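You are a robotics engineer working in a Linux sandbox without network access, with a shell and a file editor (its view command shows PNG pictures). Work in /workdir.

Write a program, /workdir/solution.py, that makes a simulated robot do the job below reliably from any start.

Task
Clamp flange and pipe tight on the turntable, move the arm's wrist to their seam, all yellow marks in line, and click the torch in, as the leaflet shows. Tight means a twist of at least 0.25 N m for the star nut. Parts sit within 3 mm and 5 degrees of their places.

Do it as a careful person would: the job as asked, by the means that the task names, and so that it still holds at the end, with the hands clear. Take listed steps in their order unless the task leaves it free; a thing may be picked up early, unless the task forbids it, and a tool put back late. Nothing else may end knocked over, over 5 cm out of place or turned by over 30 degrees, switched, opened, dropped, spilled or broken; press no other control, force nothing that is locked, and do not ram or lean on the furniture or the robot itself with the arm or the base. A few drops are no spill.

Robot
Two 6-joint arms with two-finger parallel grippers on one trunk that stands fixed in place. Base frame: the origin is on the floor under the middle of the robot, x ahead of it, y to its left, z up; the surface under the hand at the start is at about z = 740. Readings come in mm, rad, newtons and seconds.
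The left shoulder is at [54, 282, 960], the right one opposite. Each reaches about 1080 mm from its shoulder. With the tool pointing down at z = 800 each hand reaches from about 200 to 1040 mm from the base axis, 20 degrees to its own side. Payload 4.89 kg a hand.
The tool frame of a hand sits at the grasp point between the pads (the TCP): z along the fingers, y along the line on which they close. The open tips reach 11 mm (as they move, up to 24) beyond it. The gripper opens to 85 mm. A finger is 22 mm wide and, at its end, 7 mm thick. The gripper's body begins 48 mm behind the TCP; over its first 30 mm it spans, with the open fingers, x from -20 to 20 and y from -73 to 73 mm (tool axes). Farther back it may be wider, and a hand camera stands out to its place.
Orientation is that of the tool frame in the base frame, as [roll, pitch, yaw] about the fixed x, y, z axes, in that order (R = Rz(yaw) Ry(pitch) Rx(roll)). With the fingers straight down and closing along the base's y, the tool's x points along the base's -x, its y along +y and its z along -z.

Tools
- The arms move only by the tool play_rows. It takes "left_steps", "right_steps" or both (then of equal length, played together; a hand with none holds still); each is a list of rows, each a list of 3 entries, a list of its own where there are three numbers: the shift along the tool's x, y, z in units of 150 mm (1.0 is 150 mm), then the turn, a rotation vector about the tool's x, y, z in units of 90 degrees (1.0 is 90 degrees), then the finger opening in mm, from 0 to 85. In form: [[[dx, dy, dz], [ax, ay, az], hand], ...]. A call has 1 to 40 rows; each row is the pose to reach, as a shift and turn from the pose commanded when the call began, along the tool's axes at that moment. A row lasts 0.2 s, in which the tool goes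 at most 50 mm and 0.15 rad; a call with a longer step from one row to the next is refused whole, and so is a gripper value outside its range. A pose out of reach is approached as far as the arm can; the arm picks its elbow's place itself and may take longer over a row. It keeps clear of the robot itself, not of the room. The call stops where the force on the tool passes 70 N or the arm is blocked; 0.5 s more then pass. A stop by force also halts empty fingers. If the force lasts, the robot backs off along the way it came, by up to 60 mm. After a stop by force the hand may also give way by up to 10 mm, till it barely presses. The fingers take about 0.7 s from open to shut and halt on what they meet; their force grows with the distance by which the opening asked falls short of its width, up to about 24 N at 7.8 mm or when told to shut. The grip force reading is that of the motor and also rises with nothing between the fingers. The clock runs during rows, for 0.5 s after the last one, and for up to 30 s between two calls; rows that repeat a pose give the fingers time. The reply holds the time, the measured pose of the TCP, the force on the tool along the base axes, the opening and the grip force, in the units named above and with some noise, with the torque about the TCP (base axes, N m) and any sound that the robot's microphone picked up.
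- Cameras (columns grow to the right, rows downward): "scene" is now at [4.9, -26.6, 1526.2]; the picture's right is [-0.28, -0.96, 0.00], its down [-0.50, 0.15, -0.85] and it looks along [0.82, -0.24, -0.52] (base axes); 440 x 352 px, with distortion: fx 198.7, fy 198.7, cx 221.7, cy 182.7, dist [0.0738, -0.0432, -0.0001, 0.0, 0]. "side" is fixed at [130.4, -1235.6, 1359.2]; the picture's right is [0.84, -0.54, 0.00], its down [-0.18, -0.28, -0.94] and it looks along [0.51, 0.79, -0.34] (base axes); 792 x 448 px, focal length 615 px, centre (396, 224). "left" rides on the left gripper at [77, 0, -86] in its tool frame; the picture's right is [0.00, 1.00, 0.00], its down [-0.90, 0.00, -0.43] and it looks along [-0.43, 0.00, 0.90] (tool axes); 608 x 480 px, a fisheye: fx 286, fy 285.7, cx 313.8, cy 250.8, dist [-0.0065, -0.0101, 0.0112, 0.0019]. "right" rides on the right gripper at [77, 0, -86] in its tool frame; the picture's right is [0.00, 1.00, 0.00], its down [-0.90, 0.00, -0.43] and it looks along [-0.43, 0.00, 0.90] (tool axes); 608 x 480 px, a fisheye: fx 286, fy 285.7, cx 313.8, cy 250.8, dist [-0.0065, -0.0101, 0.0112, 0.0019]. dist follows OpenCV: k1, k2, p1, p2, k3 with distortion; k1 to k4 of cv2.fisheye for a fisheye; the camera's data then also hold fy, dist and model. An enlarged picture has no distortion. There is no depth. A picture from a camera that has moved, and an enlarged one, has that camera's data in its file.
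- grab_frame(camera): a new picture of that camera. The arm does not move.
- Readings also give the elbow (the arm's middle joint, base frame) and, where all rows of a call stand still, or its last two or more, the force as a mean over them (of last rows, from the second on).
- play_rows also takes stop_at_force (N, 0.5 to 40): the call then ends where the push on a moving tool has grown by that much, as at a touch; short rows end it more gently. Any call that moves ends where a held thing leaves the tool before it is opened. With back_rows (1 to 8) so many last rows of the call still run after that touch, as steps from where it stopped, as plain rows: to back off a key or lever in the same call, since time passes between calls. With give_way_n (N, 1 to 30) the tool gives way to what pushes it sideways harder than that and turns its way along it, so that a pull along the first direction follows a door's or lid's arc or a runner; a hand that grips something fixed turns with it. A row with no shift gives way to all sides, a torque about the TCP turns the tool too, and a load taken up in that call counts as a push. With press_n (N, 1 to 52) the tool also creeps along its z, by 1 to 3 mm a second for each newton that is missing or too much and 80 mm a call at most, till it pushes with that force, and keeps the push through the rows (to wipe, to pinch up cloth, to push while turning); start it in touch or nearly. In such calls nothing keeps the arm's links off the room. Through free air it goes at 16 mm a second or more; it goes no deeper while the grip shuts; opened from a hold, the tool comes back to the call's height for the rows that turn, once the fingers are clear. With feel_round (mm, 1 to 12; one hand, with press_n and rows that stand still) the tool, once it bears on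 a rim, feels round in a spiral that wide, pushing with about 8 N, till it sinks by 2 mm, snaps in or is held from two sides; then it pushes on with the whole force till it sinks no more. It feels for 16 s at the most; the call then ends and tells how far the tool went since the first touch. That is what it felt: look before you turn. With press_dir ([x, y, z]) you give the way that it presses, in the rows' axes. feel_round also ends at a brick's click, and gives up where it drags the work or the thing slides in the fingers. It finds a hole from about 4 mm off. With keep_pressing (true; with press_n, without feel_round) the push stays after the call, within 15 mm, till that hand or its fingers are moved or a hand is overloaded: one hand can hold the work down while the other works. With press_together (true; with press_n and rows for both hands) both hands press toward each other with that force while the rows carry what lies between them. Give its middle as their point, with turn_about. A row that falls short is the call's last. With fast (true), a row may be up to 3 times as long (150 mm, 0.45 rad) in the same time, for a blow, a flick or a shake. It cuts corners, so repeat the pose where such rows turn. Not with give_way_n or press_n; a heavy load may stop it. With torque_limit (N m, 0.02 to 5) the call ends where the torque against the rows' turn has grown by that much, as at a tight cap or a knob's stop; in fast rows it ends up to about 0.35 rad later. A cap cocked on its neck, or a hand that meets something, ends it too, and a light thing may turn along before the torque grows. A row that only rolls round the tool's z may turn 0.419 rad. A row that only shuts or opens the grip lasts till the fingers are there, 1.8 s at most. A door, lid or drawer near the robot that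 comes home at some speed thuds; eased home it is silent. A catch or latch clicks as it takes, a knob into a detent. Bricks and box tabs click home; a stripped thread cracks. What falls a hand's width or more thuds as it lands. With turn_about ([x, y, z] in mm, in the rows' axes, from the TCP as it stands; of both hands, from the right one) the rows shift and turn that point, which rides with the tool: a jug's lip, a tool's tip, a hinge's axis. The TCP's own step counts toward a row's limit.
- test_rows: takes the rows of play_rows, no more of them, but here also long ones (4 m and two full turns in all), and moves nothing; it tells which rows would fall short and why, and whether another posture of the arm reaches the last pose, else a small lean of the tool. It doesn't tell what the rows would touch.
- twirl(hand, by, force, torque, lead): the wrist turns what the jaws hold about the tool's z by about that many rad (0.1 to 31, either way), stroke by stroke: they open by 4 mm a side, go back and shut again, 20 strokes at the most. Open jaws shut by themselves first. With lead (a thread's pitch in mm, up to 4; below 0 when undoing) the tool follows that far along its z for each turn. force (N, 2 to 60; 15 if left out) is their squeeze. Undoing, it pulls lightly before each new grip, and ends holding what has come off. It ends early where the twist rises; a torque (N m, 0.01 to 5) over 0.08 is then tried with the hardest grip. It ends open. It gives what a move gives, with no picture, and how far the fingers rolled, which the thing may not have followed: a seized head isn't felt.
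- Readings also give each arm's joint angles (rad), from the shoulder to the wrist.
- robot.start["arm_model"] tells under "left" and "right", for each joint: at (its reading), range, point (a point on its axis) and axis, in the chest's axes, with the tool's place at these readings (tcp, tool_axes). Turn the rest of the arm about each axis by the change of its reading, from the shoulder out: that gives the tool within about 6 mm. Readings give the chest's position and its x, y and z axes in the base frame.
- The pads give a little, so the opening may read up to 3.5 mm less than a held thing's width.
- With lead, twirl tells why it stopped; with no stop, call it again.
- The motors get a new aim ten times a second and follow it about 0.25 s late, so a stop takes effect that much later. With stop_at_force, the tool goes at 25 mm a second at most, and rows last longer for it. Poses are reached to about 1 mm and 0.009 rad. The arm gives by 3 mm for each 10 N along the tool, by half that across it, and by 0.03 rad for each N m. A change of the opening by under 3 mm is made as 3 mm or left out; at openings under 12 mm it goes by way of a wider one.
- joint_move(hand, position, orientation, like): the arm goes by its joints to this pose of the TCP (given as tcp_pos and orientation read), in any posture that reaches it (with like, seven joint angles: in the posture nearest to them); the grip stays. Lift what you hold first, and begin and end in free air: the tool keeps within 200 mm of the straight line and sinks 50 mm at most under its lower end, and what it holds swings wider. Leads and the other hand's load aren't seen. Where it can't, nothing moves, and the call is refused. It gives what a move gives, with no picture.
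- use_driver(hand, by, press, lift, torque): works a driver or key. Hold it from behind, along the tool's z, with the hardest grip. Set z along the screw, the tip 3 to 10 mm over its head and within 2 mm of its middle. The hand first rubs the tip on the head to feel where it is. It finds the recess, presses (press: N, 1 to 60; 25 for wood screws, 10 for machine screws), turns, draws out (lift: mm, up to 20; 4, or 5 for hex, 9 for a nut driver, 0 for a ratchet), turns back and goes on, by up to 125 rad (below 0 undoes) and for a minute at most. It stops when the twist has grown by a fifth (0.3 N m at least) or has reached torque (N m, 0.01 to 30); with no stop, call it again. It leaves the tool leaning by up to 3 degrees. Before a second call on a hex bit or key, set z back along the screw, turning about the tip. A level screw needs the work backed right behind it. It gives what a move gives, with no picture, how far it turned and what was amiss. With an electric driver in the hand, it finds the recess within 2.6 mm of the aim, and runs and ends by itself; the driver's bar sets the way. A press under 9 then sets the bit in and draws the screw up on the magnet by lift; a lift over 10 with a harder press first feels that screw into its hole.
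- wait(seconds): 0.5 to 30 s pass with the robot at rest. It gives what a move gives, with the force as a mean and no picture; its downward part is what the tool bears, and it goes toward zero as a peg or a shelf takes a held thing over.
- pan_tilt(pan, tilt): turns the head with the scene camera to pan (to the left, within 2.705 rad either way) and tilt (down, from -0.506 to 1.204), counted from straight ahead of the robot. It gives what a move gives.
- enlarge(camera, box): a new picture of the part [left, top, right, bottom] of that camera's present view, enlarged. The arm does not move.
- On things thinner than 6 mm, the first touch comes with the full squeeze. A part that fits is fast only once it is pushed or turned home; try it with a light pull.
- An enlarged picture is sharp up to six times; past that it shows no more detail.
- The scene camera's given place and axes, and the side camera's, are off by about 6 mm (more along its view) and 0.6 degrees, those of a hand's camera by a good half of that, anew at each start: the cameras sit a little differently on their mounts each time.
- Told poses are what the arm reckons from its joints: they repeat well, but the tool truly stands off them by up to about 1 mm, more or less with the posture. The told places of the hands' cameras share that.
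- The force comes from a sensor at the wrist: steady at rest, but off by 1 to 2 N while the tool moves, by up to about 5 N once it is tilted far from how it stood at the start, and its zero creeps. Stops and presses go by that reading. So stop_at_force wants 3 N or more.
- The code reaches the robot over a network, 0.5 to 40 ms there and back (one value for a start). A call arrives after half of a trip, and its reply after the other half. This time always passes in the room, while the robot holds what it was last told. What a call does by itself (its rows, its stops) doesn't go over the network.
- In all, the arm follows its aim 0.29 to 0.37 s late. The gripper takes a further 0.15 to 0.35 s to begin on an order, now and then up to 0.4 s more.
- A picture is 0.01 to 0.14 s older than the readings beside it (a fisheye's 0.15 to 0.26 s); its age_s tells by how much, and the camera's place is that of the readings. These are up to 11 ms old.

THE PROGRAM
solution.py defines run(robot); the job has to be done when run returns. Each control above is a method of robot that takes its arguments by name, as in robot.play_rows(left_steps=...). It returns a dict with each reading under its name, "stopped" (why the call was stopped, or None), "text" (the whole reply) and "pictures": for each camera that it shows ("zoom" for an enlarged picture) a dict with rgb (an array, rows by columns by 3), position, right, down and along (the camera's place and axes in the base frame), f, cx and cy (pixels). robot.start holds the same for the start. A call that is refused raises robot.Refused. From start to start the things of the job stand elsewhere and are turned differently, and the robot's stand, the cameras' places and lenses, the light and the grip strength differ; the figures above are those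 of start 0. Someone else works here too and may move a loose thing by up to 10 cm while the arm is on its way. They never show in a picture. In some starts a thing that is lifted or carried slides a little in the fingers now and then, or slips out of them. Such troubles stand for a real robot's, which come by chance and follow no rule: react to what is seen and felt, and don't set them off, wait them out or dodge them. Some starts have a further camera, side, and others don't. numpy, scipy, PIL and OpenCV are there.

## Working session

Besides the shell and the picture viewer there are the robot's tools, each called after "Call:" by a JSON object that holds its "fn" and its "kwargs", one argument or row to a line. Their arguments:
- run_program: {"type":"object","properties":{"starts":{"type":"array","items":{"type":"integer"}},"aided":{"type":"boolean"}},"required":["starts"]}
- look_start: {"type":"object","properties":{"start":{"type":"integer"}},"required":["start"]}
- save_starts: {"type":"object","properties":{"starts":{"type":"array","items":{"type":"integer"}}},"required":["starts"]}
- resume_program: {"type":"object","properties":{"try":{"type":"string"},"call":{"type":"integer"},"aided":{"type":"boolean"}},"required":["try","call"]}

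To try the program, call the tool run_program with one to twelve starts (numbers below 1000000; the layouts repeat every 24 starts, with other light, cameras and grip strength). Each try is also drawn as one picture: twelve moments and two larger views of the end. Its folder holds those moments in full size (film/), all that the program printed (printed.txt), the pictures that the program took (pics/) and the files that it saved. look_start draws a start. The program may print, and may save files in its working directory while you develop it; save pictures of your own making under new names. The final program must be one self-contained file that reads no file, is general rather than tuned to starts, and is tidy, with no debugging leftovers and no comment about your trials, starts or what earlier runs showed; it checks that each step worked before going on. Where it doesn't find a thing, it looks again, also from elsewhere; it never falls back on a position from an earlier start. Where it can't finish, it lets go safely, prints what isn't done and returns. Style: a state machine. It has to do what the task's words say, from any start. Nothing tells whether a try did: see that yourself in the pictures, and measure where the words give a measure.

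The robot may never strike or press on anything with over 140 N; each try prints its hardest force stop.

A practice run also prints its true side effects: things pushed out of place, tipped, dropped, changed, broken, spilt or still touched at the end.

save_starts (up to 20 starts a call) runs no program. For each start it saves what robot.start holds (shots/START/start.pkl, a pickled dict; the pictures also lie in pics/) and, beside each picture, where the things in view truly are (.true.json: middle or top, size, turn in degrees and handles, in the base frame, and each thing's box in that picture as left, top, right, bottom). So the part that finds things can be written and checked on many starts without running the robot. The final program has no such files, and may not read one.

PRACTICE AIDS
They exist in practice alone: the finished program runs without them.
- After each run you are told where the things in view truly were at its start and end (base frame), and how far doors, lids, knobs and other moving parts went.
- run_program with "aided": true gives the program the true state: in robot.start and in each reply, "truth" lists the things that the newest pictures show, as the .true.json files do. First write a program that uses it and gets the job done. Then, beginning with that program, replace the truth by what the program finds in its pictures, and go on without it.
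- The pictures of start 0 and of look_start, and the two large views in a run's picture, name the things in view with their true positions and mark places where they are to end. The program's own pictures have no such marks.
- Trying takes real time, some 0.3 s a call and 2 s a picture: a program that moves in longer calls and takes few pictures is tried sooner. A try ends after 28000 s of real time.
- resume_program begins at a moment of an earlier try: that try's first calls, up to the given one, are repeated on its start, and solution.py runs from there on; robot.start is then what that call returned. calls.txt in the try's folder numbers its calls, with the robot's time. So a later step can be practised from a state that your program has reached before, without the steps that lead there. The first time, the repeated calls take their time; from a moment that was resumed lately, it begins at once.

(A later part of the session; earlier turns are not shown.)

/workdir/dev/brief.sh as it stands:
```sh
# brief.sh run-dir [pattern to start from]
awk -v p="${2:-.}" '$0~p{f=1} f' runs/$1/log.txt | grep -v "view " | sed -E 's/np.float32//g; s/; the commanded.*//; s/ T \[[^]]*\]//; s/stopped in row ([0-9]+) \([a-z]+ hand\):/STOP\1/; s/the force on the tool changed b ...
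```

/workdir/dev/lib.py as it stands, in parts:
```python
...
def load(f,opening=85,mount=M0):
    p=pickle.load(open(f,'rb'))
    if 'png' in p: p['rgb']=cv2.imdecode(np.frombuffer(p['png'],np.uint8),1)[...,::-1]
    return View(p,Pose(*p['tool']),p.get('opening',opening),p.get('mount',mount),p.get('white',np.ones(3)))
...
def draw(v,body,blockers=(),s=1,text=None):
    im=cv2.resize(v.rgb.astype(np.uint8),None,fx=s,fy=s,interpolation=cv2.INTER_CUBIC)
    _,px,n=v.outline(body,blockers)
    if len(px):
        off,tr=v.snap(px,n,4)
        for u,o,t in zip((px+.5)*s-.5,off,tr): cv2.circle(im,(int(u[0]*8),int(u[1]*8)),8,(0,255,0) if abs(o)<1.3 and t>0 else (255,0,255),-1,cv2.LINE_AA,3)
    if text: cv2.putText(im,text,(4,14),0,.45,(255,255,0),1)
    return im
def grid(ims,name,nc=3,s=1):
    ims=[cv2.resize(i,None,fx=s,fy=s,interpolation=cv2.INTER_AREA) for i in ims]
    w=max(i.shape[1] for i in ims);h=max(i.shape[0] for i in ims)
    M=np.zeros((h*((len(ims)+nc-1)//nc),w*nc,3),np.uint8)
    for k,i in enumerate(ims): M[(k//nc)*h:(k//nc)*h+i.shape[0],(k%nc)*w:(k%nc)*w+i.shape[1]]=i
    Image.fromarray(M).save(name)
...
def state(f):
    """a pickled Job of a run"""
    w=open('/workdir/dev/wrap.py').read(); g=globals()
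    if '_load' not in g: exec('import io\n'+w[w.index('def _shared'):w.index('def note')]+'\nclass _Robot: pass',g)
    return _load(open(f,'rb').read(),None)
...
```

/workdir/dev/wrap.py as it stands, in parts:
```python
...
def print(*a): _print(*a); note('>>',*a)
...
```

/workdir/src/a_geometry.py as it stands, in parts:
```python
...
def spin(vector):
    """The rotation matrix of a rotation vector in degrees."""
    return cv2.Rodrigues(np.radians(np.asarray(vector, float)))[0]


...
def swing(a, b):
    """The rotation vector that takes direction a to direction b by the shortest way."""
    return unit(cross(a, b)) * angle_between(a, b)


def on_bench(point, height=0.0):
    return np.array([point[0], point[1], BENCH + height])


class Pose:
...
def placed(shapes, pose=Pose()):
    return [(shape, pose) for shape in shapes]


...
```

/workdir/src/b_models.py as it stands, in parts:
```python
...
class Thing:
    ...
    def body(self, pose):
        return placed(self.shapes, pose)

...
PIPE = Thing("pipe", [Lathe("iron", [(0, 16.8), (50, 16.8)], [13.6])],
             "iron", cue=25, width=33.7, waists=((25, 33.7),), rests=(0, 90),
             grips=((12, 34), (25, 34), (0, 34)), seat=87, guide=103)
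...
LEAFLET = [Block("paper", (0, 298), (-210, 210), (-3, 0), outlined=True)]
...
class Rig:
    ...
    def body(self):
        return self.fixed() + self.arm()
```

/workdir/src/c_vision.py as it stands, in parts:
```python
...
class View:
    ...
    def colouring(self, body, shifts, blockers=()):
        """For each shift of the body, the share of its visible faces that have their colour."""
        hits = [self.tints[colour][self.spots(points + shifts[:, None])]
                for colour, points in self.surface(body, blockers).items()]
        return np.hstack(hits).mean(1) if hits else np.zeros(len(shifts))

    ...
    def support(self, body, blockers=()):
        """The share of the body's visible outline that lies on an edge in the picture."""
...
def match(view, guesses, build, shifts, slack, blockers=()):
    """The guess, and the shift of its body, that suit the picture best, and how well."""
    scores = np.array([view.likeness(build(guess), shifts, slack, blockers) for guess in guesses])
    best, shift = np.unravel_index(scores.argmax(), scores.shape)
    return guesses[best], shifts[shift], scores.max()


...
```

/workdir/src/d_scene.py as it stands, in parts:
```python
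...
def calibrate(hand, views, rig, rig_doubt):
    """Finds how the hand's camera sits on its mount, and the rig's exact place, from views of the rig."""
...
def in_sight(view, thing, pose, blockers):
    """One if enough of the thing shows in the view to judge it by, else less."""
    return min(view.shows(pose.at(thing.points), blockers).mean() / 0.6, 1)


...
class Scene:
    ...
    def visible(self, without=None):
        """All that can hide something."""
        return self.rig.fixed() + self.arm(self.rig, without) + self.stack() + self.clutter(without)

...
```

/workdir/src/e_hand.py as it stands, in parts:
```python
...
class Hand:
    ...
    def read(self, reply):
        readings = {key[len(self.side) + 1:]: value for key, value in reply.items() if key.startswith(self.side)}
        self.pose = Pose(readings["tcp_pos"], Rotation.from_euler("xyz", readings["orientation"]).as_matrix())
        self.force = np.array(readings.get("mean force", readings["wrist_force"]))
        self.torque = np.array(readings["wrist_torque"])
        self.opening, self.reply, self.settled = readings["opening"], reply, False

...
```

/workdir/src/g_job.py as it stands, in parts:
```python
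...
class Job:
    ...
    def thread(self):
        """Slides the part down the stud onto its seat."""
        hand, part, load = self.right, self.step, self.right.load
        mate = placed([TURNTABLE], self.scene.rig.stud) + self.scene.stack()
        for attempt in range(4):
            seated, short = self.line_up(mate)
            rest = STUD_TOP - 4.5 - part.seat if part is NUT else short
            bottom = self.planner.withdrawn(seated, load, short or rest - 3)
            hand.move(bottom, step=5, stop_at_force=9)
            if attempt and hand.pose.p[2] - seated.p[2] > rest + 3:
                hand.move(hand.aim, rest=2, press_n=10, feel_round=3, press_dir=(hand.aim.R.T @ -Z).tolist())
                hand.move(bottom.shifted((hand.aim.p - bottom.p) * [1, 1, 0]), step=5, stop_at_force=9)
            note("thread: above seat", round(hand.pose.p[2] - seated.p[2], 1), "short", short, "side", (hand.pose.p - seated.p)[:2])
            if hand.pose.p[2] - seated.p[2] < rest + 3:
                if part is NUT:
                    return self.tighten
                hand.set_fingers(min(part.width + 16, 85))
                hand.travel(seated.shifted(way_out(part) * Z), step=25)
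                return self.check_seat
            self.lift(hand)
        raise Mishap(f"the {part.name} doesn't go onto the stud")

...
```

```bash
cd /workdir && bash dev/brief.sh 017_start11 "find torch" | head -90; grep -h "^thread" runs/017_*/log.txt | awk '{print}' | sed -E 's/thread: above seat//' | paste -sd'|' | fold -w 220
```

```text
== find torch call 137
138  401.8 r [ 639.6 -459.4  390.7] z [0.35, 0.0, -0.94] q6 -19 F [ 0.  -0.4  0.7] op 85.2 
139  402.8 r [ 639.9 -459.   390.8] z [0.35, 0.0, -0.94] q6 -19 F [ 0.4 -0.4  0.6] op 85.2 
identify torch stand [(1.44)] [ 870.1 -558.7  740. ] [ 0. -0.  1.]
identify torch [(1.27)] [ 800.6 -674.6  755.7] [ 0.9  0.3 -0. ]
== approach torch call 142
143  408.4 r [ 827.7 -666.4   86.9] z [-0.0, 0.0, -1.0] q6 -46 F [0.  0.5 0.7] op 49.2 
144  409.4 r [ 827.6 -666.2   86.9] z [0.0, -0.0, -1.0] q6 -46 F [-0.   0.2  0.8] op 49.2 
identify torch [(1.41)] [ 800.7 -675.2  755.7] [ 0.9  0.3 -0. ]
146  411.4 r [ 827.5 -666.1   87.6] z [-0.01, -0.01, -1.0] q6 -46 F [0.  0.3 0.5] op 49.2 
== pick torch call 146
147  414.4 r [ 827.6 -666.2   27.2] z [-0.01, -0.01, -1.0] q6 -45 F [-0.1  0.2  0.8] op 49.2 
148  415.8 r [ 827.6 -666.2   27.3] z [-0.01, -0.01, -1.0] q6 -46 F [0.2 0.1 0.4] op 26.8 
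149  417.4 r [ 827.5 -666.3   87.5] z [-0.01, -0.01, -1.0] q6 -46 F [ 0.1 -0.2  0.2] op 0.0 STOP4 the held thing left the tool
!! mishap the torch slipped out
== recover torch call 149
150  418.6 r [ 827.5 -666.4   87.4] z [-0.01, -0.01, -1.0] q6 -46 F [ 0.3 -0.3  0.2] op 20.0 
151  420.8 r [ 827.2 -666.4  128. ] z [-0.01, -0.01, -1.0] q6 -46 F [0.7 0.  0.2] op 20.0 
152  423.7 r [ 660.6 -279.4  299.6] z [0.42, -0.01, -0.91] q6 1 F [ 0.1 -1.2  0.6] op 85.2 
153  424.7 r [ 660.4 -279.1  299.9] z [0.42, -0.01, -0.91] q6 1 F [ 0.2 -0.9  0.6] op 85.2 
joints [-0.1 90.2 45.2] [ 0.  -0.3  0.2] 0.72
joints [-0.1 90.2 45.2] [ 0.  -0.3  0.2] 0.72
== check_seat torch call 154
155  429.2 r [ 819.7 -229.3  264.8] z [0.33, 0.08, -0.94] q6 0 F [-0.2 -0.9  0.9] op 85.2 
156  430.2 r [ 819.9 -229.5  264.3] z [0.33, 0.08, -0.94] q6 0 F [-0.2 -0.7  0.6] op 85.2 
at seat torch 0.42 [ 0.2  0.3 45.5] [0.0, -0.712, 0.702]
joints [ 0.  90.2 45.4] [ 0.  -0.4  0. ] 0.63
joints [ 0.  90.2 45.4] [ 0.  -0.4  0. ] 0.63
== next_step torch call 158
== find torch call 158
159  436.0 r [ 640.2 -460.1  389.8] z [0.34, 0.0, -0.94] q6 -19 F [ 0.6 -0.3  0.4] op 85.2 
160  437.0 r [ 640.6 -459.4  389.8] z [0.34, 0.0, -0.94] q6 -19 F [ 0.6 -0.5  0.7] op 85.2 
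identify torch stand [(1.41)] [ 870.2 -558.2  740. ] [ 0. -0.  1.]
identify torch [(1.3)] [ 771.4 -612.5  755.2] [0.9 0.4 0. ]
== approach torch call 163
164  442.0 r [ 793.6 -601.6   87.8] z [0.23, 0.11, -0.97] q6 -54 F [0.1 0.2 0.6] op 49.2 
165  443.0 r [ 793.7 -601.5   87.2] z [0.23, 0.12, -0.97] q6 -54 F [-0.  -0.1  0.8] op 49.2 
identify torch [(1.4)] [ 771.4 -613.5  755.9] [ 0.9  0.4 -0. ]
167  444.8 r [ 793.1 -602.3   88.3] z [0.23, 0.12, -0.97] q6 -54 F [ 0.  -0.4  0.1] op 49.2 
== pick torch call 167
168  447.7 r [ 793.2 -602.4   28.4] z [0.23, 0.12, -0.97] q6 -54 F [ 0.  -0.2  0.9] op 49.2 
169  449.7 r [ 793.2 -602.5   28.5] z [0.23, 0.12, -0.97] q6 -54 F [-0.1 -0.5  0.9] op 26.8 
170  451.1 r [ 793.5 -602.4   88. ] z [0.23, 0.12, -0.97] q6 -54 F [ 0.1 -0.3 -2.3] op 26.8 
== insert torch call 170
171  456.1 r [ 807.  -392.7  260. ] z [0.71, -0.51, -0.5] q6 28 F [ 0.8 -2.4  1.3] op 0.0 heard: thud STOP22 the held thing left the tool
!! mishap the torch slipped out
== recover torch call 171
172  457.3 r [ 807.  -392.9  259.8] z [0.71, -0.51, -0.5] q6 28 F [ 0.8 -2.5  1.4] op 20.0 
173  459.5 r [ 778.7 -372.9  279.5] z [0.71, -0.51, -0.5] q6 29 F [ 0.5 -2.8  1. ] op 20.0 
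174  460.5 r [ 778.6 -372.6  279.8] z [0.71, -0.51, -0.5] q6 29 F [ 0.6 -2.3  1.3] op 20.0 
joints [ 0. 92. 37.] [ 0.  -0.2 -0.1] 0.71
joints [  0.  78. -51.] [ 0.  -0.2 -0.1] 0.7
176  464.3 r [ 659.2 -279.9  300.4] z [0.43, -0.0, -0.9] q6 1 F [ 0.4 -1.   0.5] op 84.8 
177  465.3 r [ 659.6 -280.   300.5] z [0.43, -0.0, -0.9] q6 1 F [ 0.4 -1.1  0.5] op 84.8 
joints [ 0.  90.1 45.2] [ 0.  -0.2 -0. ] 0.72
joints [ 0.1 90.1 45.2] [ 0.  -0.2 -0. ] 0.72
== check_seat torch call 178
179  470.5 r [ 818.9 -230.7  265.2] z [0.33, 0.09, -0.94] q6 -0 F [ 0.  -0.3  0.4] op 84.8 
180  471.5 r [ 818.8 -230.7  265.2] z [0.33, 0.09, -0.94] q6 -0 F [ 0.  -0.3  0.4] op 84.8 
at seat torch 0.41 [ 0.  -0.  64.2] [-0.004, -0.71, 0.704]
joints [ 0.1 90.2 45.4] [ 0.1 -0.5  0.1] 0.62
joints [ 0.1 90.2 45.4] [ 0.1 -0.5  0.1] 0.62
== next_step torch call 182
== find torch call 182
183  478.0 r [ 640.7 -460.   389.9] z [0.35, 0.0, -0.94] q6 -19 F [-0.1 -0.7  0.6] op 84.8 
184  479.0 r [ 640.8 -460.   390. ] z [0.35, 0.0, -0.94] q6 -19 F [ 0.  -0.7  0.6] op 84.8 
identify torch stand [(1.45)] [ 869.9 -558.1  740. ] [ 0. -0.  1.]
identify torch [(1.34)] [ 819.4 -365.   764.8] [ 0.6 -0.8 -0. ]
== approach torch call 187
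188  485.1 r [ 844.8 -406.5   93. ] z [-0.11, 0.57, -0.82] q6 27 F [-0.5  1.8  0.3] op 48.8 
189  486.1 r [ 844.9 -406.2   93.9] z [-0.11, 0.57, -0.82] q6 27 F [-0.8  1.4  0.3] op 48.8 
identify torch [(1.28)] [ 819.  -366.5  763.8] [ 0.6 -0.8 -0. ]
191  489.0 r [ 831.3 -392.5   99.4] z [0.22, 0.17, -0.96] q6 45 F [-0.1 -0.6  0.4] op 48.8 
192  490.0 r [ 831.4 -392.    99.4] z [0.22, 0.17, -0.96] q6 45 F [-0.1 -0.5  0.6] op 48.8 
identify torch [(1.21)] [ 819.  -367.1  765.4] [ 0.6 -0.8 -0. ]
194  491.9 r [ 832.4 -392.5   98. ] z [0.22, 0.16, -0.96] q6 45 F [-0.2  0.1  0.6] op 48.8 
== pick torch call 194
195  494.9 r [ 831.7 -392.3   37.2] z [0.22, 0.16, -0.96] q6 45 F [ 0.2 -0.2  0.8] op 48.8 
196  496.9 r [ 831.6 -392.6   38.3] z [0.22, 0.16, -0.96] q6 45 F [-0.6 -1.   2.1] op 26.8 
197  498.3 r [ 832.2 -392.3   97.8] z [0.22, 0.16, -0.96] q6 45 F [ 0.1 -0.3 -1.6] op 26.8 
== insert torch call 197
198  501.6 r [ 810.4 -335.9  288.5] z [0.77, -0.45, -0.46] q6 56 F [ 0.2 -2.1 -1.7] op 26.4 
199  502.6 r [ 810.4 -335.9  288.5] z [0.77, -0.45, -0.46] q6 56 F [ 0.7 -2.2 -1.4] op 26.4 
load torch [1.21, 0.88, 1.18, 0.8, 1.15, 0.6, 0.78] moved [ 0.2 -0.2  0.9] [ 0.  -2.2 -0.2] mate [0. 0. 0.]
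201  504.8 r [ 811.1 -332.2  285.3] z [0.76, -0.43, -0.48] q6 57 F [ 0.4 -2.5 -1. ] op 26.4 
202  510.4 r [ 810.8 -245.   198.5] z [0.76, -0.43, -0.48] q6 62 F [ 0.7 -5.4  1.4] op 26.4 
insert: gap 1.2933389391030543
203  511.8 r [ 811.  -244.1  197.5] z [0.76, -0.43, -0.48] q6 62 F [ 0.4 -3.4  1.2] op 42.8 
204  513.2 r [ 765.3 -218.9  226.3] z [0.76, -0.43, -0.49] q6 65 F [ 0.8 -2.5  1.3] op 42.8 
== check_seat torch call 204
 7.6 short 7.5 side [ 0.8 -0.1]| 13.3 short 12.5 side [0.6 0. ]| -0.4 short 0 side [ 0.7 -0.4]| 0.2 short 0 side [ 0.3 -0.6]| 9.0 short 0 side [ 0.3 -0.4]| 7.3 short 6.5 side [ 0.1 -0. ]| 13.0 short 12.5 side [0.1 0.1]| 
0.2 short 0 side [0.2 0.1]| 0.2 short 0 side [-0.1 -0.3]| 8.2 short 0 side [ 0.9 -0.8]| 7.6 short 7.5 side [0.4 0.3]| 12.5 short 12.5 side [ 0.2 -0. ]| 0.1 short 0 side [0.4 0. ]| 0.5 short 0 side [-0.2 -0.3]| 8.6 short 
0 side [ 0.9 -0.5]| 7.6 short 7.5 side [0.3 0.2]| 12.6 short 12.5 side [-0.   0.3]| 0.1 short 0 side [ 0.3 -0.1]| 0.7 short 0 side [ 0.2 -0.5]| 9.3 short 0 side [ 0.6 -0.3]| 6.5 short 6.5 side [0.3 0.1]| 12.0 short 12.5 
side [0.  0.3]| -0.3 short 0 side [ 0.4 -0.1]| 0.4 short 0 side [ 0.1 -0.4]| 8.9 short 0 side [ 0.  -0.2]| 66.9 short 7.5 side [-0.4  0.4]| 6.1 short 6.5 side [0.5 0.1]| 12.3 short 12.5 side [ 0.2 -0.1]| -0.4 short 0 sid
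e [0.8 0.3]| 0.2 short 0 side [ 0.9 -0.5]| 8.7 short 0 side [0.4 0. ]| 7.2 short 6.5 side [ 0.3 -0. ]| 12.6 short 12.5 side [-0.5 -0.4]| 7.3 short 7.5 side [-0.1  0. ]| 12.3 short 12.5 side [-0.4  0.5]| -0.1 short 0 side
 [-0.2  0.1]| 0.5 short 0 side [ 0.1 -0.3]| 8.9 short 0 side [ 0.7 -0.1]| 6.9 short 6.5 side [ 0.9 -0.1]| 13.0 short 12.5 side [ 0.5 -0.1]| -0.3 short 0 side [0.5 0.1]| 0.4 short 0 side [ 0.3 -0.4]| 8.8 short 0 side [ 0.
3 -0.3]| 7.6 short 7.5 side [0.3 0.3]| 13.2 short 12.5 side [0.2 0.5]| -0.4 short 0 side [0.6 0.6]| 0.4 short 0 side [ 0.6 -0.4]| 8.7 short 0 side [ 0.2 -0.3]| 7.2 short 6.5 side [0.6 0.4]| 12.6 short 12.5 side [0.8 0.1]
| 0.2 short 0 side [ 0.8 -0.2]| 0.3 short 0 side [0.1 0.3]| 9.1 short 0 side [-0.  0.]| 7.8 short 7.5 side [0.1 0.2]| 13.2 short 12.5 side [-0.   0.4]| 0.0 short 0 side [0.3 0.1]| 0.4 short 0 side [0.2 0. ]| 8.3 short 0 
side [ 0.1 -0. ]
```

```bash
cd /workdir && export OMP_NUM_THREADS=1 && bash dev/brief.sh 017_start15 "approach pipe call 113" | tail -42 | head -30; cat > dev/t32.py <<'EOF'
exec(open('/workdir/dev/lib.py').read())
run='017_start15'; J=state(f'runs/{run}/s091_approach.pkl'); P=J.scene.loose[PIPE]; ims=[]
for n in (90,91,95,96,78,79):
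    v=load(f'runs/{run}/v{n:03d}.pkl'); b=J.scene.visible(PIPE)
    print(n,v.white,v.support(PIPE.body(P),b),v.colouring(PIPE.body(P),np.zeros((1,3)),b),in_sight(v,PIPE,P,b))
    ims.append(draw(v,PIPE.body(P)+placed(LEAFLET,J.scene.leaflet),text=str(n)))
grid(ims,'my/t32.png',3,s=.8)
EOF
python dev/t32.py
```

```text
125  221.1 r [ 499.3 -449.9  379.8] z [0.0, 0.01, -1.0] q6 -0 F [ 0.3 -0.2  0.1] op 84.7 
126  224.8 l [1000.8  105.3  102.2] z [0.4, -0.11, -0.91] q6 4 F [ 1.1 -0.7  0.6] op 56.4 
127  225.9 l [1001.3  105.8  102.2] z [0.41, -0.11, -0.91] q6 4 F [ 0.6 -0.   0.7] op 56.4 
identify pipe [(0.81), (0.77)] [1005.2  104.4  740. ] [0. 0. 1.]
identify pipe [(0.89), (0.8)] [1005.   105.1  740. ] [ 0. -0.  1.]
identify pipe [np.float64(0.43), (0.98)] [899.5 -51.  765. ] [ 1. -0.  0.]
132  231.4 l [500.9 451.3 379.7] z [0.0, -0.0, -1.0] q6 0 F [-0.5 -0.3 -0.1] op 56.4 
133  235.7 r [921.5 -49.2  94.3] z [0.27, -0.27, -0.92] q6 18 F [0.  0.1 1.8] op 56.1 
134  236.7 r [921.7 -49.5  94.1] z [0.27, -0.27, -0.92] q6 18 F [0.1 0.  1.7] op 56.1 
identify pipe [(0.59), (1.1)] [ 933.4 -102.   757.4] [ 0.1  1.  -0.1]
!! mishap neither hand can take the pipe where it is
== recover pipe call 135
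136  238.6 r [921.7 -49.5  94.2] z [0.27, -0.27, -0.92] q6 18 F [0.  0.1 1.8] op 76.2 
137  240.9 r [910.9 -38.  131.5] z [0.27, -0.27, -0.92] q6 19 F [0.4 0.1 1.1] op 76.2 
== next_step pipe call 137
== approach pipe call 137
!! mishap neither hand can take the pipe where it is
== recover pipe call 137
138  242.5 r [910.9 -38.1 131.3] z [0.27, -0.27, -0.92] q6 19 F [0.2 0.1 1.2] op 85.3 
139  244.8 r [899.4 -27.4 168. ] z [0.27, -0.27, -0.92] q6 20 F [0.4 0.  1.5] op 85.3 
== next_step pipe call 139
== approach pipe call 139
!! mishap neither hand can take the pipe where it is
== recover pipe call 139
140  246.0 r [899.5 -27.5 167.8] z [0.27, -0.27, -0.92] q6 20 F [0.3 0.1 1.2] op 85.3 
141  248.3 r [889.3 -16.  205.1] z [0.27, -0.27, -0.92] q6 21 F [ 0.3 -0.3  1.3] op 84.7 
== next_step pipe call 141
== approach pipe call 141
!! mishap neither hand can take the pipe where it is
== recover pipe call 141
90 [244.69 212.99 163.71] 0.6242038011550903 [0.82] 1
91 [244.69 212.99 163.71] 0.987261176109314 [0.77] 1
95 [238.8  214.86 168.89] 0.28398069739341736 [1.] 1
96 [238.8  214.86 168.89] 0.3254823386669159 [1.] 1
78 [238.8  214.86 168.89] 0.23343679308891296 [1.] 0.9953703703703703
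79 [238.8  214.86 168.89] 0.28985506296157837 [1.] 1
```

View /workdir/my/t32.png

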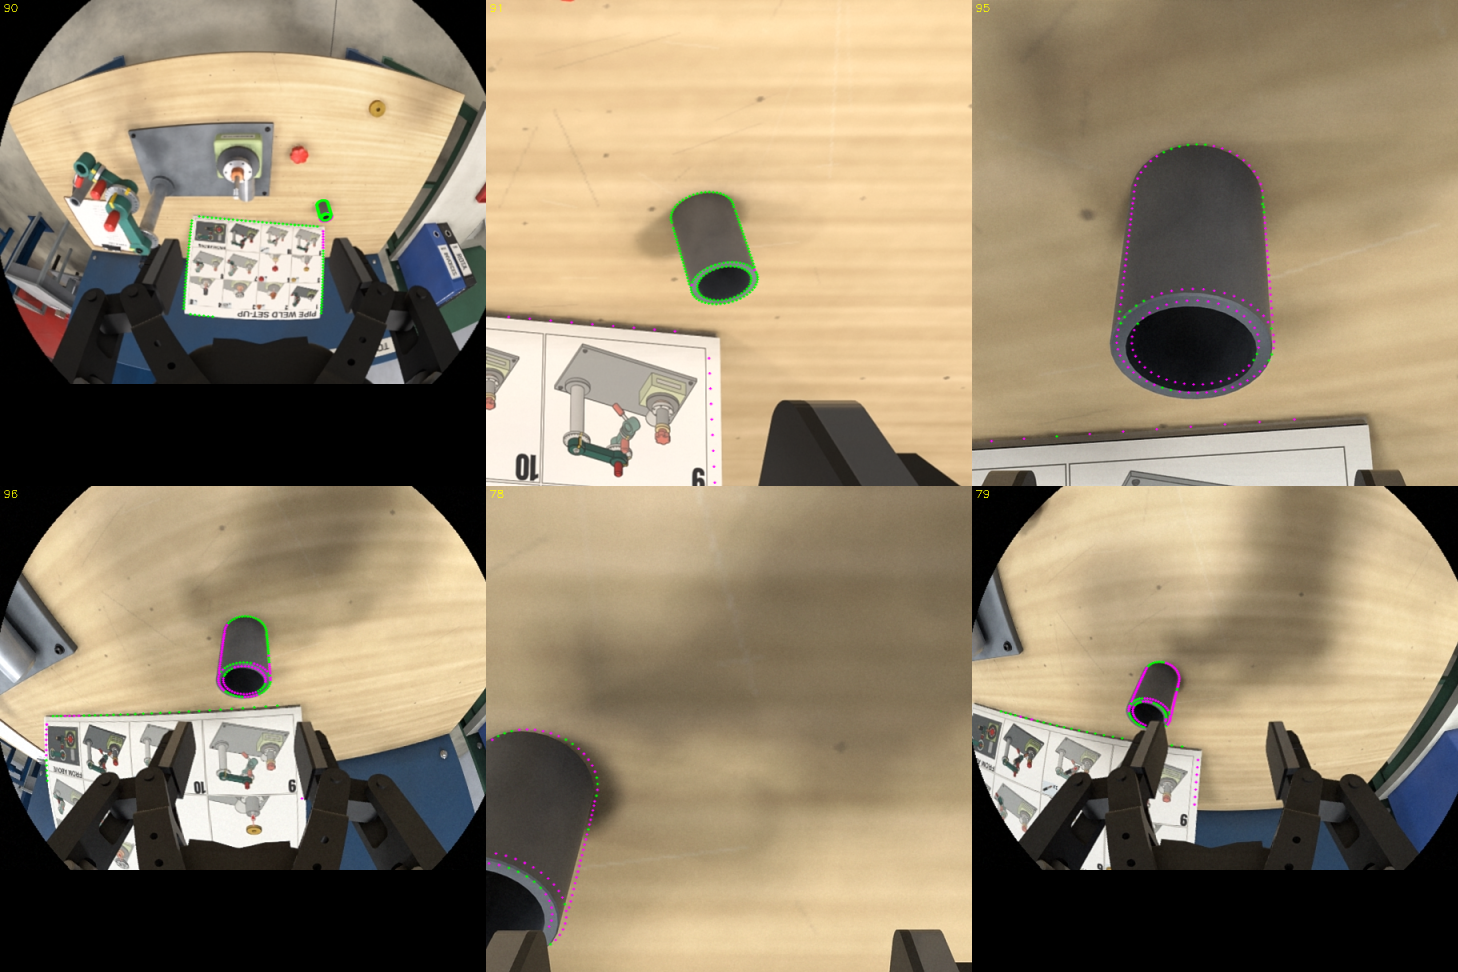

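```bash
cd /workdir && export OMP_NUM_THREADS=1 && cat > dev/t33.py <<'EOF'
exec(open('/workdir/dev/lib.py').read())
run='017_start15'; J=state(f'runs/{run}/s135_recover.pkl'); P=J.scene.loose[PIPE]; ims=[]
for n in (135,131,129):
    v=load(f'runs/{run}/v{n:03d}.pkl'); b=J.scene.visible(PIPE)
    ims.append(draw(v,PIPE.body(P),b,text=str(n)))
v=load(f'runs/{run}/v075.pkl'); v.calibrate(J.left.mount)
ims.append(draw(v,J.scene.rig.body(),s=2)[100:700,:700])
grid(ims,'my/t33.png',2,s=1)
EOF
python dev/t33.py
```

```text
(no output)
```

View /workdir/my/t33.png

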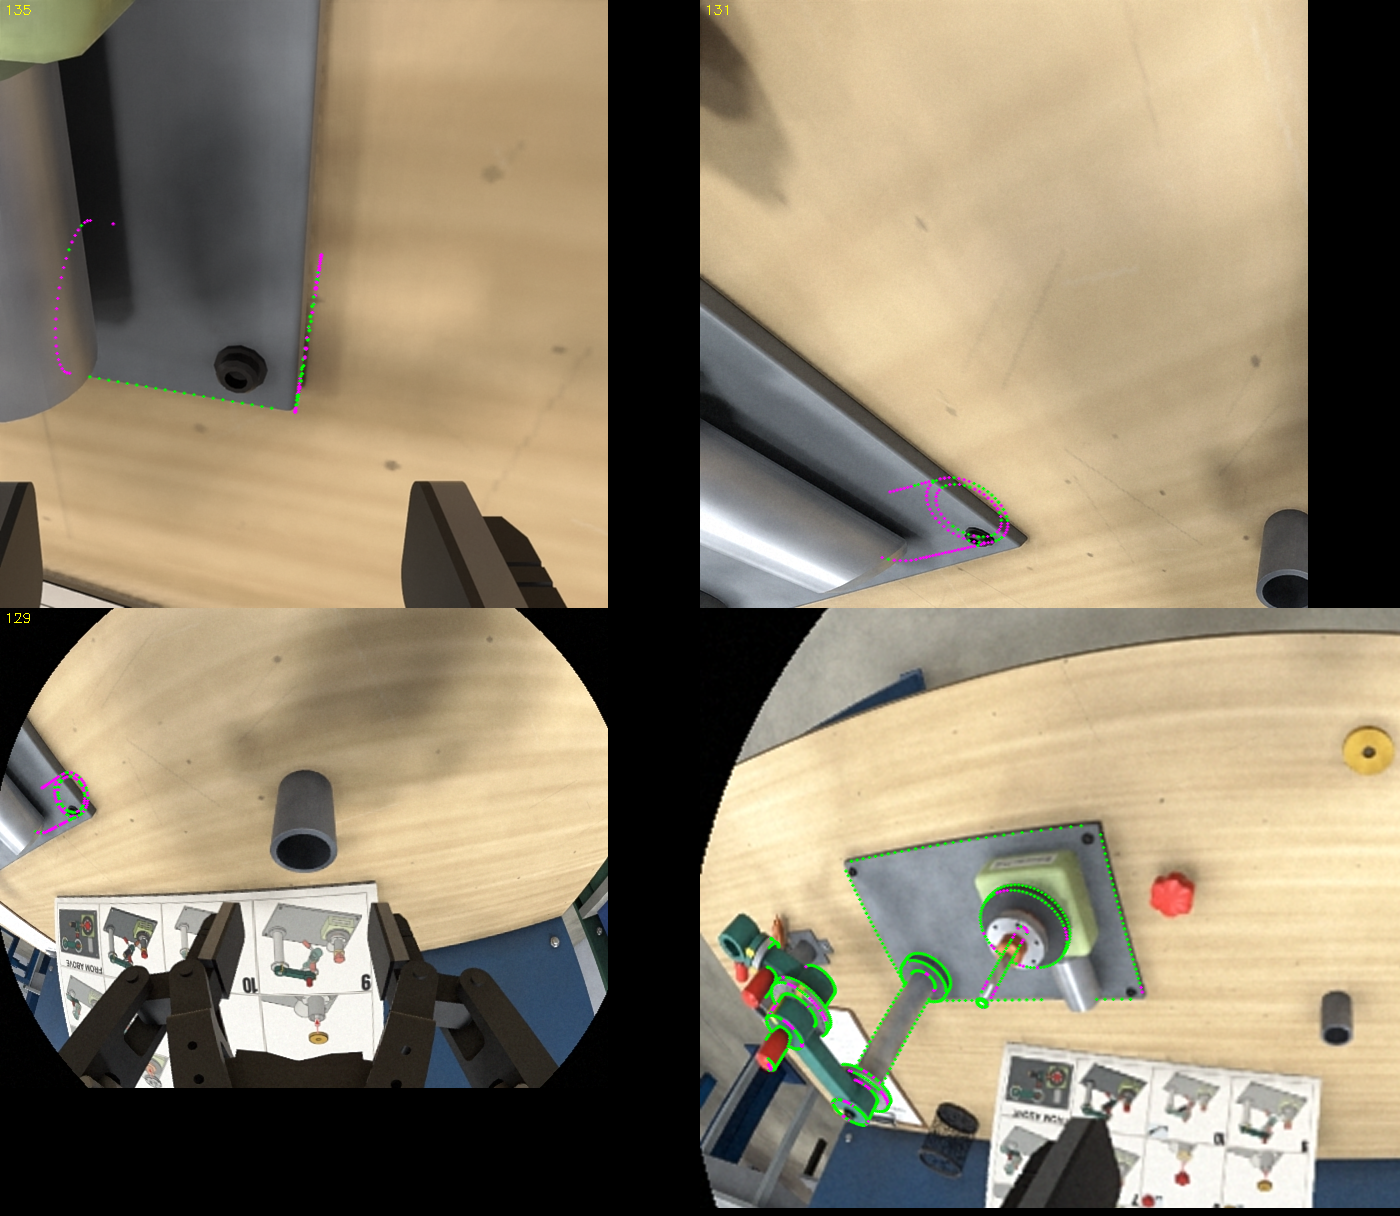

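```bash
cd /workdir && python - <<'EOF'
import re,glob,collections,numpy as np
d=collections.defaultdict(list)
for f in sorted(glob.glob('runs/01[67]*/log.txt')):
    side=None
    for l in open(f):
        if 'view ' in l: side=l.split()[-1][0]; n=l.split()[1]
        m=re.match(r'(identify|at seat) ([a-z ]+?) (\[.*?\]|[\d.]+) ',re.sub(r'np.float\d+','',l))
        if m:
            q=[float(x) for x in re.findall(r'[\d.]+',m[3])]
            d[m[1],m[2]].append((max(q),sorted(q)[-2] if len(q)>1 else 0,side,f.split('/')[1][2:]+':'+n))
for k,v in sorted(d.items()):
    v.sort(); print(k,len(v),'median',v[len(v)//2][0],'low:',[(a,s,r) for a,b,s,r in v if '7_start15' not in r][:7], 'max 2nd',max(b for a,b,s,r in v))
EOF
grep -h "calibrated" runs/01[67]*/log.txt | cut -c1-110
```

```text
('at seat', 'flange') 16 median 1.35 low: [(1.23, 'r', '7_start1:57'), (1.24, 'r', '7_start2:57'), (1.24, 'r', '7_start6:57'), (1.28, 'r', '7_start14:66'), (1.29, 'r', '7_start7:57'), (1.32, 'r', '7_start10:57'), (1.33, 'r', '6_start8:57')] max 2nd 0
('at seat', 'mandrel') 16 median 1.29 low: [(1.25, 'r', '6_start5:49'), (1.26, 'r', '6_start8:41'), (1.26, 'r', '7_start10:41'), (1.26, 'r', '7_start7:41'), (1.27, 'r', '7_start2:41'), (1.29, 'r', '7_start0:41'), (1.29, 'r', '7_start11:41')] max 2nd 0
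('at seat', 'pipe') 17 median 1.2 low: [(0.35, 'r', '7_start16:70'), (0.38, 'r', '6_start8:69'), (1.1, 'r', '7_start12:92'), (1.13, 'r', '6_start13:104'), (1.13, 'r', '7_start10:73'), (1.14, 'r', '7_start11:73'), (1.16, 'r', '7_start0:98')] max 2nd 0
('at seat', 'star nut') 15 median 1.21 low: [(1.12, 'r', '6_start8:152'), (1.16, 'r', '7_start1:124'), (1.19, 'r', '7_start2:107'), (1.19, 'r', '7_start7:107'), (1.2, 'r', '6_start5:121'), (1.2, 'r', '7_start6:107'), (1.21, 'r', '6_start3:107')] max 2nd 0
('at seat', 'torch') 33 median 1.28 low: [(0.4, 'r', '6_start8:203'), (0.41, 'r', '7_start11:181'), (0.42, 'r', '7_start11:157'), (1.19, 'r', '6_start5:175'), (1.23, 'r', '6_start5:185'), (1.24, 'r', '7_start2:172'), (1.25, 'r', '6_start3:167')] max 2nd 0
('at seat', 'washer') 15 median 1.33 low: [(1.21, 'r', '7_start2:89'), (1.23, 'r', '6_start3:89'), (1.27, 'r', '7_start14:110'), (1.28, 'r', '7_start10:89'), (1.28, 'r', '7_start6:89'), (1.3, 'r', '7_start9:89'), (1.33, 'r', '6_start13:137')] max 2nd 0
('identify', 'flange') 32 median 1.3 low: [(1.1, 'r', '7_start14:25'), (1.1, 'r', '7_start0:22'), (1.12, 'r', '7_start14:53'), (1.13, 'r', '7_start16:22'), (1.15, 'r', '7_start12:22'), (1.16, 'r', '7_start1:22'), (1.17, 'r', '6_start3:22')] max 2nd 0.74
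('identify', 'mandrel') 36 median 1.32 low: [(1.2, 'r', '6_start13:42'), (1.26, 'r', '7_start12:21'), (1.26, 'r', '7_start0:21'), (1.27, 'r', '7_start0:28'), (1.28, 'r', '7_start10:21'), (1.28, 'r', '7_start14:24'), (1.29, 'r', '6_start5:28')] max 2nd 1.05
('identify', 'pipe') 76 median 1.29 low: [(0.02, 'r', '7_start0:60'), (0.65, 'r', '7_start0:64'), (0.65, 'r', '7_start12:68'), (0.68, 'r', '7_start0:68'), (0.71, 'r', '7_start12:24'), (0.72, 'r', '7_start12:23'), (0.72, 'r', '7_start0:69')] max 2nd 0.98
('identify', 'star nut') 40 median 1.23 low: [(0.04, 'r', '7_start1:92'), (1.07, 'r', '7_start14:113'), (1.1, 'r', '7_start9:109'), (1.11, 'r', '7_start7:92'), (1.14, 'r', '7_start11:25'), (1.15, 'r', '6_start3:25'), (1.16, 'r', '7_start1:109')] max 2nd 0.91
('identify', 'torch') 46 median 1.34 low: [(0.97, 'r', '7_start9:159'), (1.21, 'r', '7_start11:193'), (1.21, 'r', '7_start1:160'), (1.22, 'r', '7_start6:145'), (1.26, 'r', '6_start8:190'), (1.27, 'r', '7_start11:142'), (1.27, 'r', '7_start12:173')] max 2nd 0
('identify', 'torch stand') 34 median 1.38 low: [(1.14, 'r', '6_start3:5'), (1.15, 'r', '7_start14:8'), (1.15, 'r', '7_start9:5'), (1.21, 'r', '6_start3:141'), (1.23, 'r', '6_start8:5'), (1.29, 'r', '7_start0:5'), (1.32, 'r', '6_start8:186')] max 2nd 0
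('identify', 'washer') 35 median 1.34 low: [(0.97, 'l', '7_start0:102'), (1.07, 'r', '6_start8:24'), (1.24, 'r', '6_start3:24'), (1.25, 'r', '7_start2:24'), (1.26, 'r', '7_start7:24'), (1.31, 'r', '7_start10:76'), (1.31, 'r', '7_start12:26')] max 2nd 1.06
calibrated [-4.02, -0.39, -0.54, 0.05, 0.27, 0.66] [920.18, -291.97, 739.93] [1.0, -0.0005, 0.0]
calibrated left [0.8, 2.01, 1.59, -0.16, 0.2, -0.09]
calibrated [-2.02, -6.3, -3.64, -0.35, 0.12, 0.05] [919.97, -439.58, 740.13] [1.0, 0.0001, 0.0]
calibrated [-0.89, 0.85, -1.51, -0.28, 0.26, 0.1] [920.42, -390.09, 740.03] [1.0, 0.0032, 0.0]
calibrated [0.72, 4.35, 1.55, -0.19, 0.28, 0.04] [970.05, -240.44, 739.83] [1.0, 0.0011, 0.0]
calibrated left [0.4, 2.06, 0.51, -0.07, 0.39, -0.0]
calibrated [-2.57, -0.86, -0.28, 0.03, 0.21, 0.05] [919.44, -339.98, 740.3] [1.0, -0.0011, 0.0]
calibrated left [-0.97, 2.54, 2.05, -0.02, -0.03, 0.06]
calibrated [1.8, -1.48, -4.3, 0.07, 0.25, -0.02] [920.79, -338.22, 739.87] [1.0, 0.0039, 0.0]
calibrated [0.22, 0.28, 0.28, -0.01, 0.15, 0.0] [919.67, -340.36, 740.05] [1.0, 0.0005, 0.0]
calibrated left [-1.97, 2.65, 0.29, -0.13, 0.03, 0.15]
calibrated [0.58, 2.23, -0.99, -0.37, -0.03, 0.09] [919.83, -338.98, 739.94] [1.0, 0.0021, 0.0]
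calibrated [-1.43, 0.42, -1.64, 0.18, 0.11, 0.2] [920.18, -439.77, 740.01] [1.0, 0.0019, 0.0]
calibrated left [2.4, 0.65, -0.43, -0.12, 0.18, -0.01]
calibrated [2.25, 4.2, -5.25, 0.15, 0.14, 0.26] [920.2, -339.4, 739.42] [1.0, 0.0041, 0.0]
calibrated [-3.11, -0.57, -2.53, 0.06, 0.06, 0.13] [919.68, -339.73, 739.86] [1.0, 0.0009, 0.0]
calibrated left [3.72, -1.06, 0.7, 0.07, 0.35, 0.19]
calibrated [-3.27, 1.86, -2.6, -0.03, 0.14, 0.1] [920.44, -339.78, 739.88] [1.0, 0.0015, 0.0]
calibrated [5.57, -2.87, -2.15, 0.03, 0.13, 0.3] [919.91, -340.09, 739.74] [1.0, 0.0013, 0.0]
calibrated [-0.91, -4.59, -3.8, 0.1, -0.36, 0.11] [919.95, -290.17, 739.7] [1.0, 0.0007, 0.0]
calibrated [-1.93, 1.37, 3.6, 0.31, -0.37, 0.48] [918.9, -290.66, 739.56] [1.0, 0.0002, 0.0]
calibrated [-0.85, 0.79, 1.68, 0.46, 0.53, 0.25] [921.28, -339.55, 739.98] [1.0, 0.0033, 0.0]
calibrated left [-1.83, -0.12, -0.84, 0.02, -0.11, -0.02]
```

```bash
cd /workdir && grep -E "^(==|identify|calib)|view" runs/017_start0/log.txt | sed -E 's/np.float(32|64)//g' | awk '/approach pipe/{f=1} f' | head -32; grep -E "^(==|identify|calib)|view" runs/017_start12/log.txt | sed -E 's/np.float(32|64)//g' | sed -n '14,70p'
```

```text
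== approach pipe call 57
       view 60 look_at right
identify pipe [(0.01), (0.02)] [698.1  37.9 740. ] [0. 0. 1.]
       view 61 look right
       view 62 look_at right
identify pipe [(0.91), (0.58)] [664.9  -4.2 740. ] [ 0. -0.  1.]
       view 63 look_at right
identify pipe [(0.64), (0.74)] [758.5 -54.  757.1] [ 0. -1. -0.]
       view 64 look_at right
identify pipe [(0.46), (0.65)] [894.3 -94.4 764.8] [ 0.  1. -0.]
== next_step pipe call 64
== find pipe call 64
       view 67 look right
       view 68 look_at right
identify pipe [(0.68), (0.6)] [662.6  -5.  740. ] [ 0. -0.  1.]
       view 69 look_at right
identify pipe [(0.72), (0.57)] [902.6 -77.4 748. ] [-0. -0.  1.]
       view 70 look_at right
identify pipe [(0.74), (0.61)] [904.4 -77.4 748. ] [ 0. -0.  1.]
       view 74 look left
calibrated left [-0.97, 2.54, 2.05, -0.02, -0.03, 0.06]
       view 75 look_at left
identify pipe [(0.9), (0.72)] [661.5   0.4 740. ] [-0. -0.  1.]
       view 76 look_at left
identify pipe [(0.69), (0.82)] [744.5 -59.5 765.5] [ 1.  0. -0.]
       view 77 look_at left
identify pipe [(0.7), (0.81)] [926.7 -40.9 765.3] [-0. -1.  0.]
       view 81 look right
       view 82 look_at right
identify pipe [(1.22), (0.98)] [665.1  -1.6 740. ] [ 0. -0.  1.]
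== approach pipe call 82
       view 85 look_at right
       view 21 look_at right
identify mandrel [(1.26), (0.89), (0.9)] [713.6 -49.4 740. ] [ 0. -0.  1.]
       view 22 look_at right
identify flange [(1.15), (0.71)] [838.4 -95.2 740. ] [-0. -0.  1.]
       view 23 look_at right
identify pipe [(0.72), (0.5)] [ 657.4 -264.2  740. ] [-0. -0.  1.]
       view 24 look_at right
identify pipe [(0.57), (0.71)] [546.2 -39.3 756.8] [ 1. -0.  0.]
       view 25 look_at right
identify pipe [(0.52), (0.96)] [ 728.4 -800.7  756.3] [ 0.3  1.  -0. ]
       view 26 look_at right
identify washer [(1.31), (0.91)] [689.3  38.7 740. ] [-0. -0.  1.]
       view 27 look_at right
identify star nut [(1.27), (0.77), (0.87), (0.8)] [916.6 115.8 740. ] [0. 0. 1.]
== next_step None call 27
== approach mandrel call 27
       view 30 look_at right
identify mandrel [(1.33), (0.86), (0.65)] [713.5 -50.2 740.1] [ 0. -0.  1.]
== pick mandrel call 31
== thread mandrel call 34
       view 37 look_at right
== check_seat mandrel call 41
       view 43 look_at right
== next_step mandrel call 43
== approach flange call 43
       view 46 look_at right
identify flange [(1.27), (0.57)] [837.6 -96.7 740.1] [-0.  0.  1.]
== pick flange call 47
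== thread flange call 50
       view 53 look_at right
== check_seat flange call 57
       view 59 look_at right
== next_step flange call 59
== approach pipe call 59
       view 62 look_at right
identify pipe [(0.45), (0.74)] [ 722.8 -820.4  757. ] [0.3 1.  0. ]
       view 63 look right
       view 64 look_at right
identify pipe [(0.41), (0.83)] [ 741.2 -764.   756.8] [-0.3 -1.   0. ]
== next_step pipe call 64
== find pipe call 64
       view 67 look right
       view 68 look_at right
identify pipe [(0.65), (0.57)] [ 902.8 -177.1  748. ] [-0. -0.  1.]
       view 69 look_at right
identify pipe [(0.72), (0.57)] [ 904.  -177.1  748. ] [ 0. -0.  1.]
       view 70 look_at right
identify pipe [(0.73), (0.56)] [ 657.1 -264.2  740. ] [-0. -0.  1.]
       view 74 look left
calibrated left [2.4, 0.65, -0.43, -0.12, 0.18, -0.01]
       view 75 look_at left
identify pipe [(1.29), (0.87)] [ 661.1 -266.6  740. ] [-0.  0.  1.]
== approach pipe call 75
       view 79 look_at right
identify pipe [(1.29), (0.73)] [ 659.9 -266.4  740. ] [-0. -0.  1.]
== pick pipe call 80
== thread pipe call 83
```

```bash
cd /workdir && export OMP_NUM_THREADS=1 && cat > dev/t34.py <<'EOF'
exec(open('/workdir/dev/lib.py').read())
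ims=[]
for run,n,p in (('017_start0',62,(664.9,-3)),('017_start0',68,(664,-3)),('017_start0',82,(665.1,-1.6)),('017_start12',23,(659.9,-266.4)),('017_start12',70,(659.9,-266.4)),('017_start12',25,None)):
    v=load(f'runs/{run}/v{n:03d}.pkl')
    P=Pose(on_bench(p)) if p else Pose([728.4,-800.7,756.3],spin(swing(Z,[.3,1,0])))
    print(v.support(PIPE.body(P)),v.colouring(PIPE.body(P),np.zeros((1,3))))
    ims.append(draw(v,PIPE.body(P),text=run+' '+str(n)))
grid(ims,'my/t34.png',3,s=.8)
EOF
python dev/t34.py
```

```text
0.1897715926170349 [0.]
0.21489527821540833 [0.]
0.8789808750152588 [0.7]
0.5320512652397156 [0.]
0.6730769276618958 [0.]
0.5317946672439575 [0.74]
```

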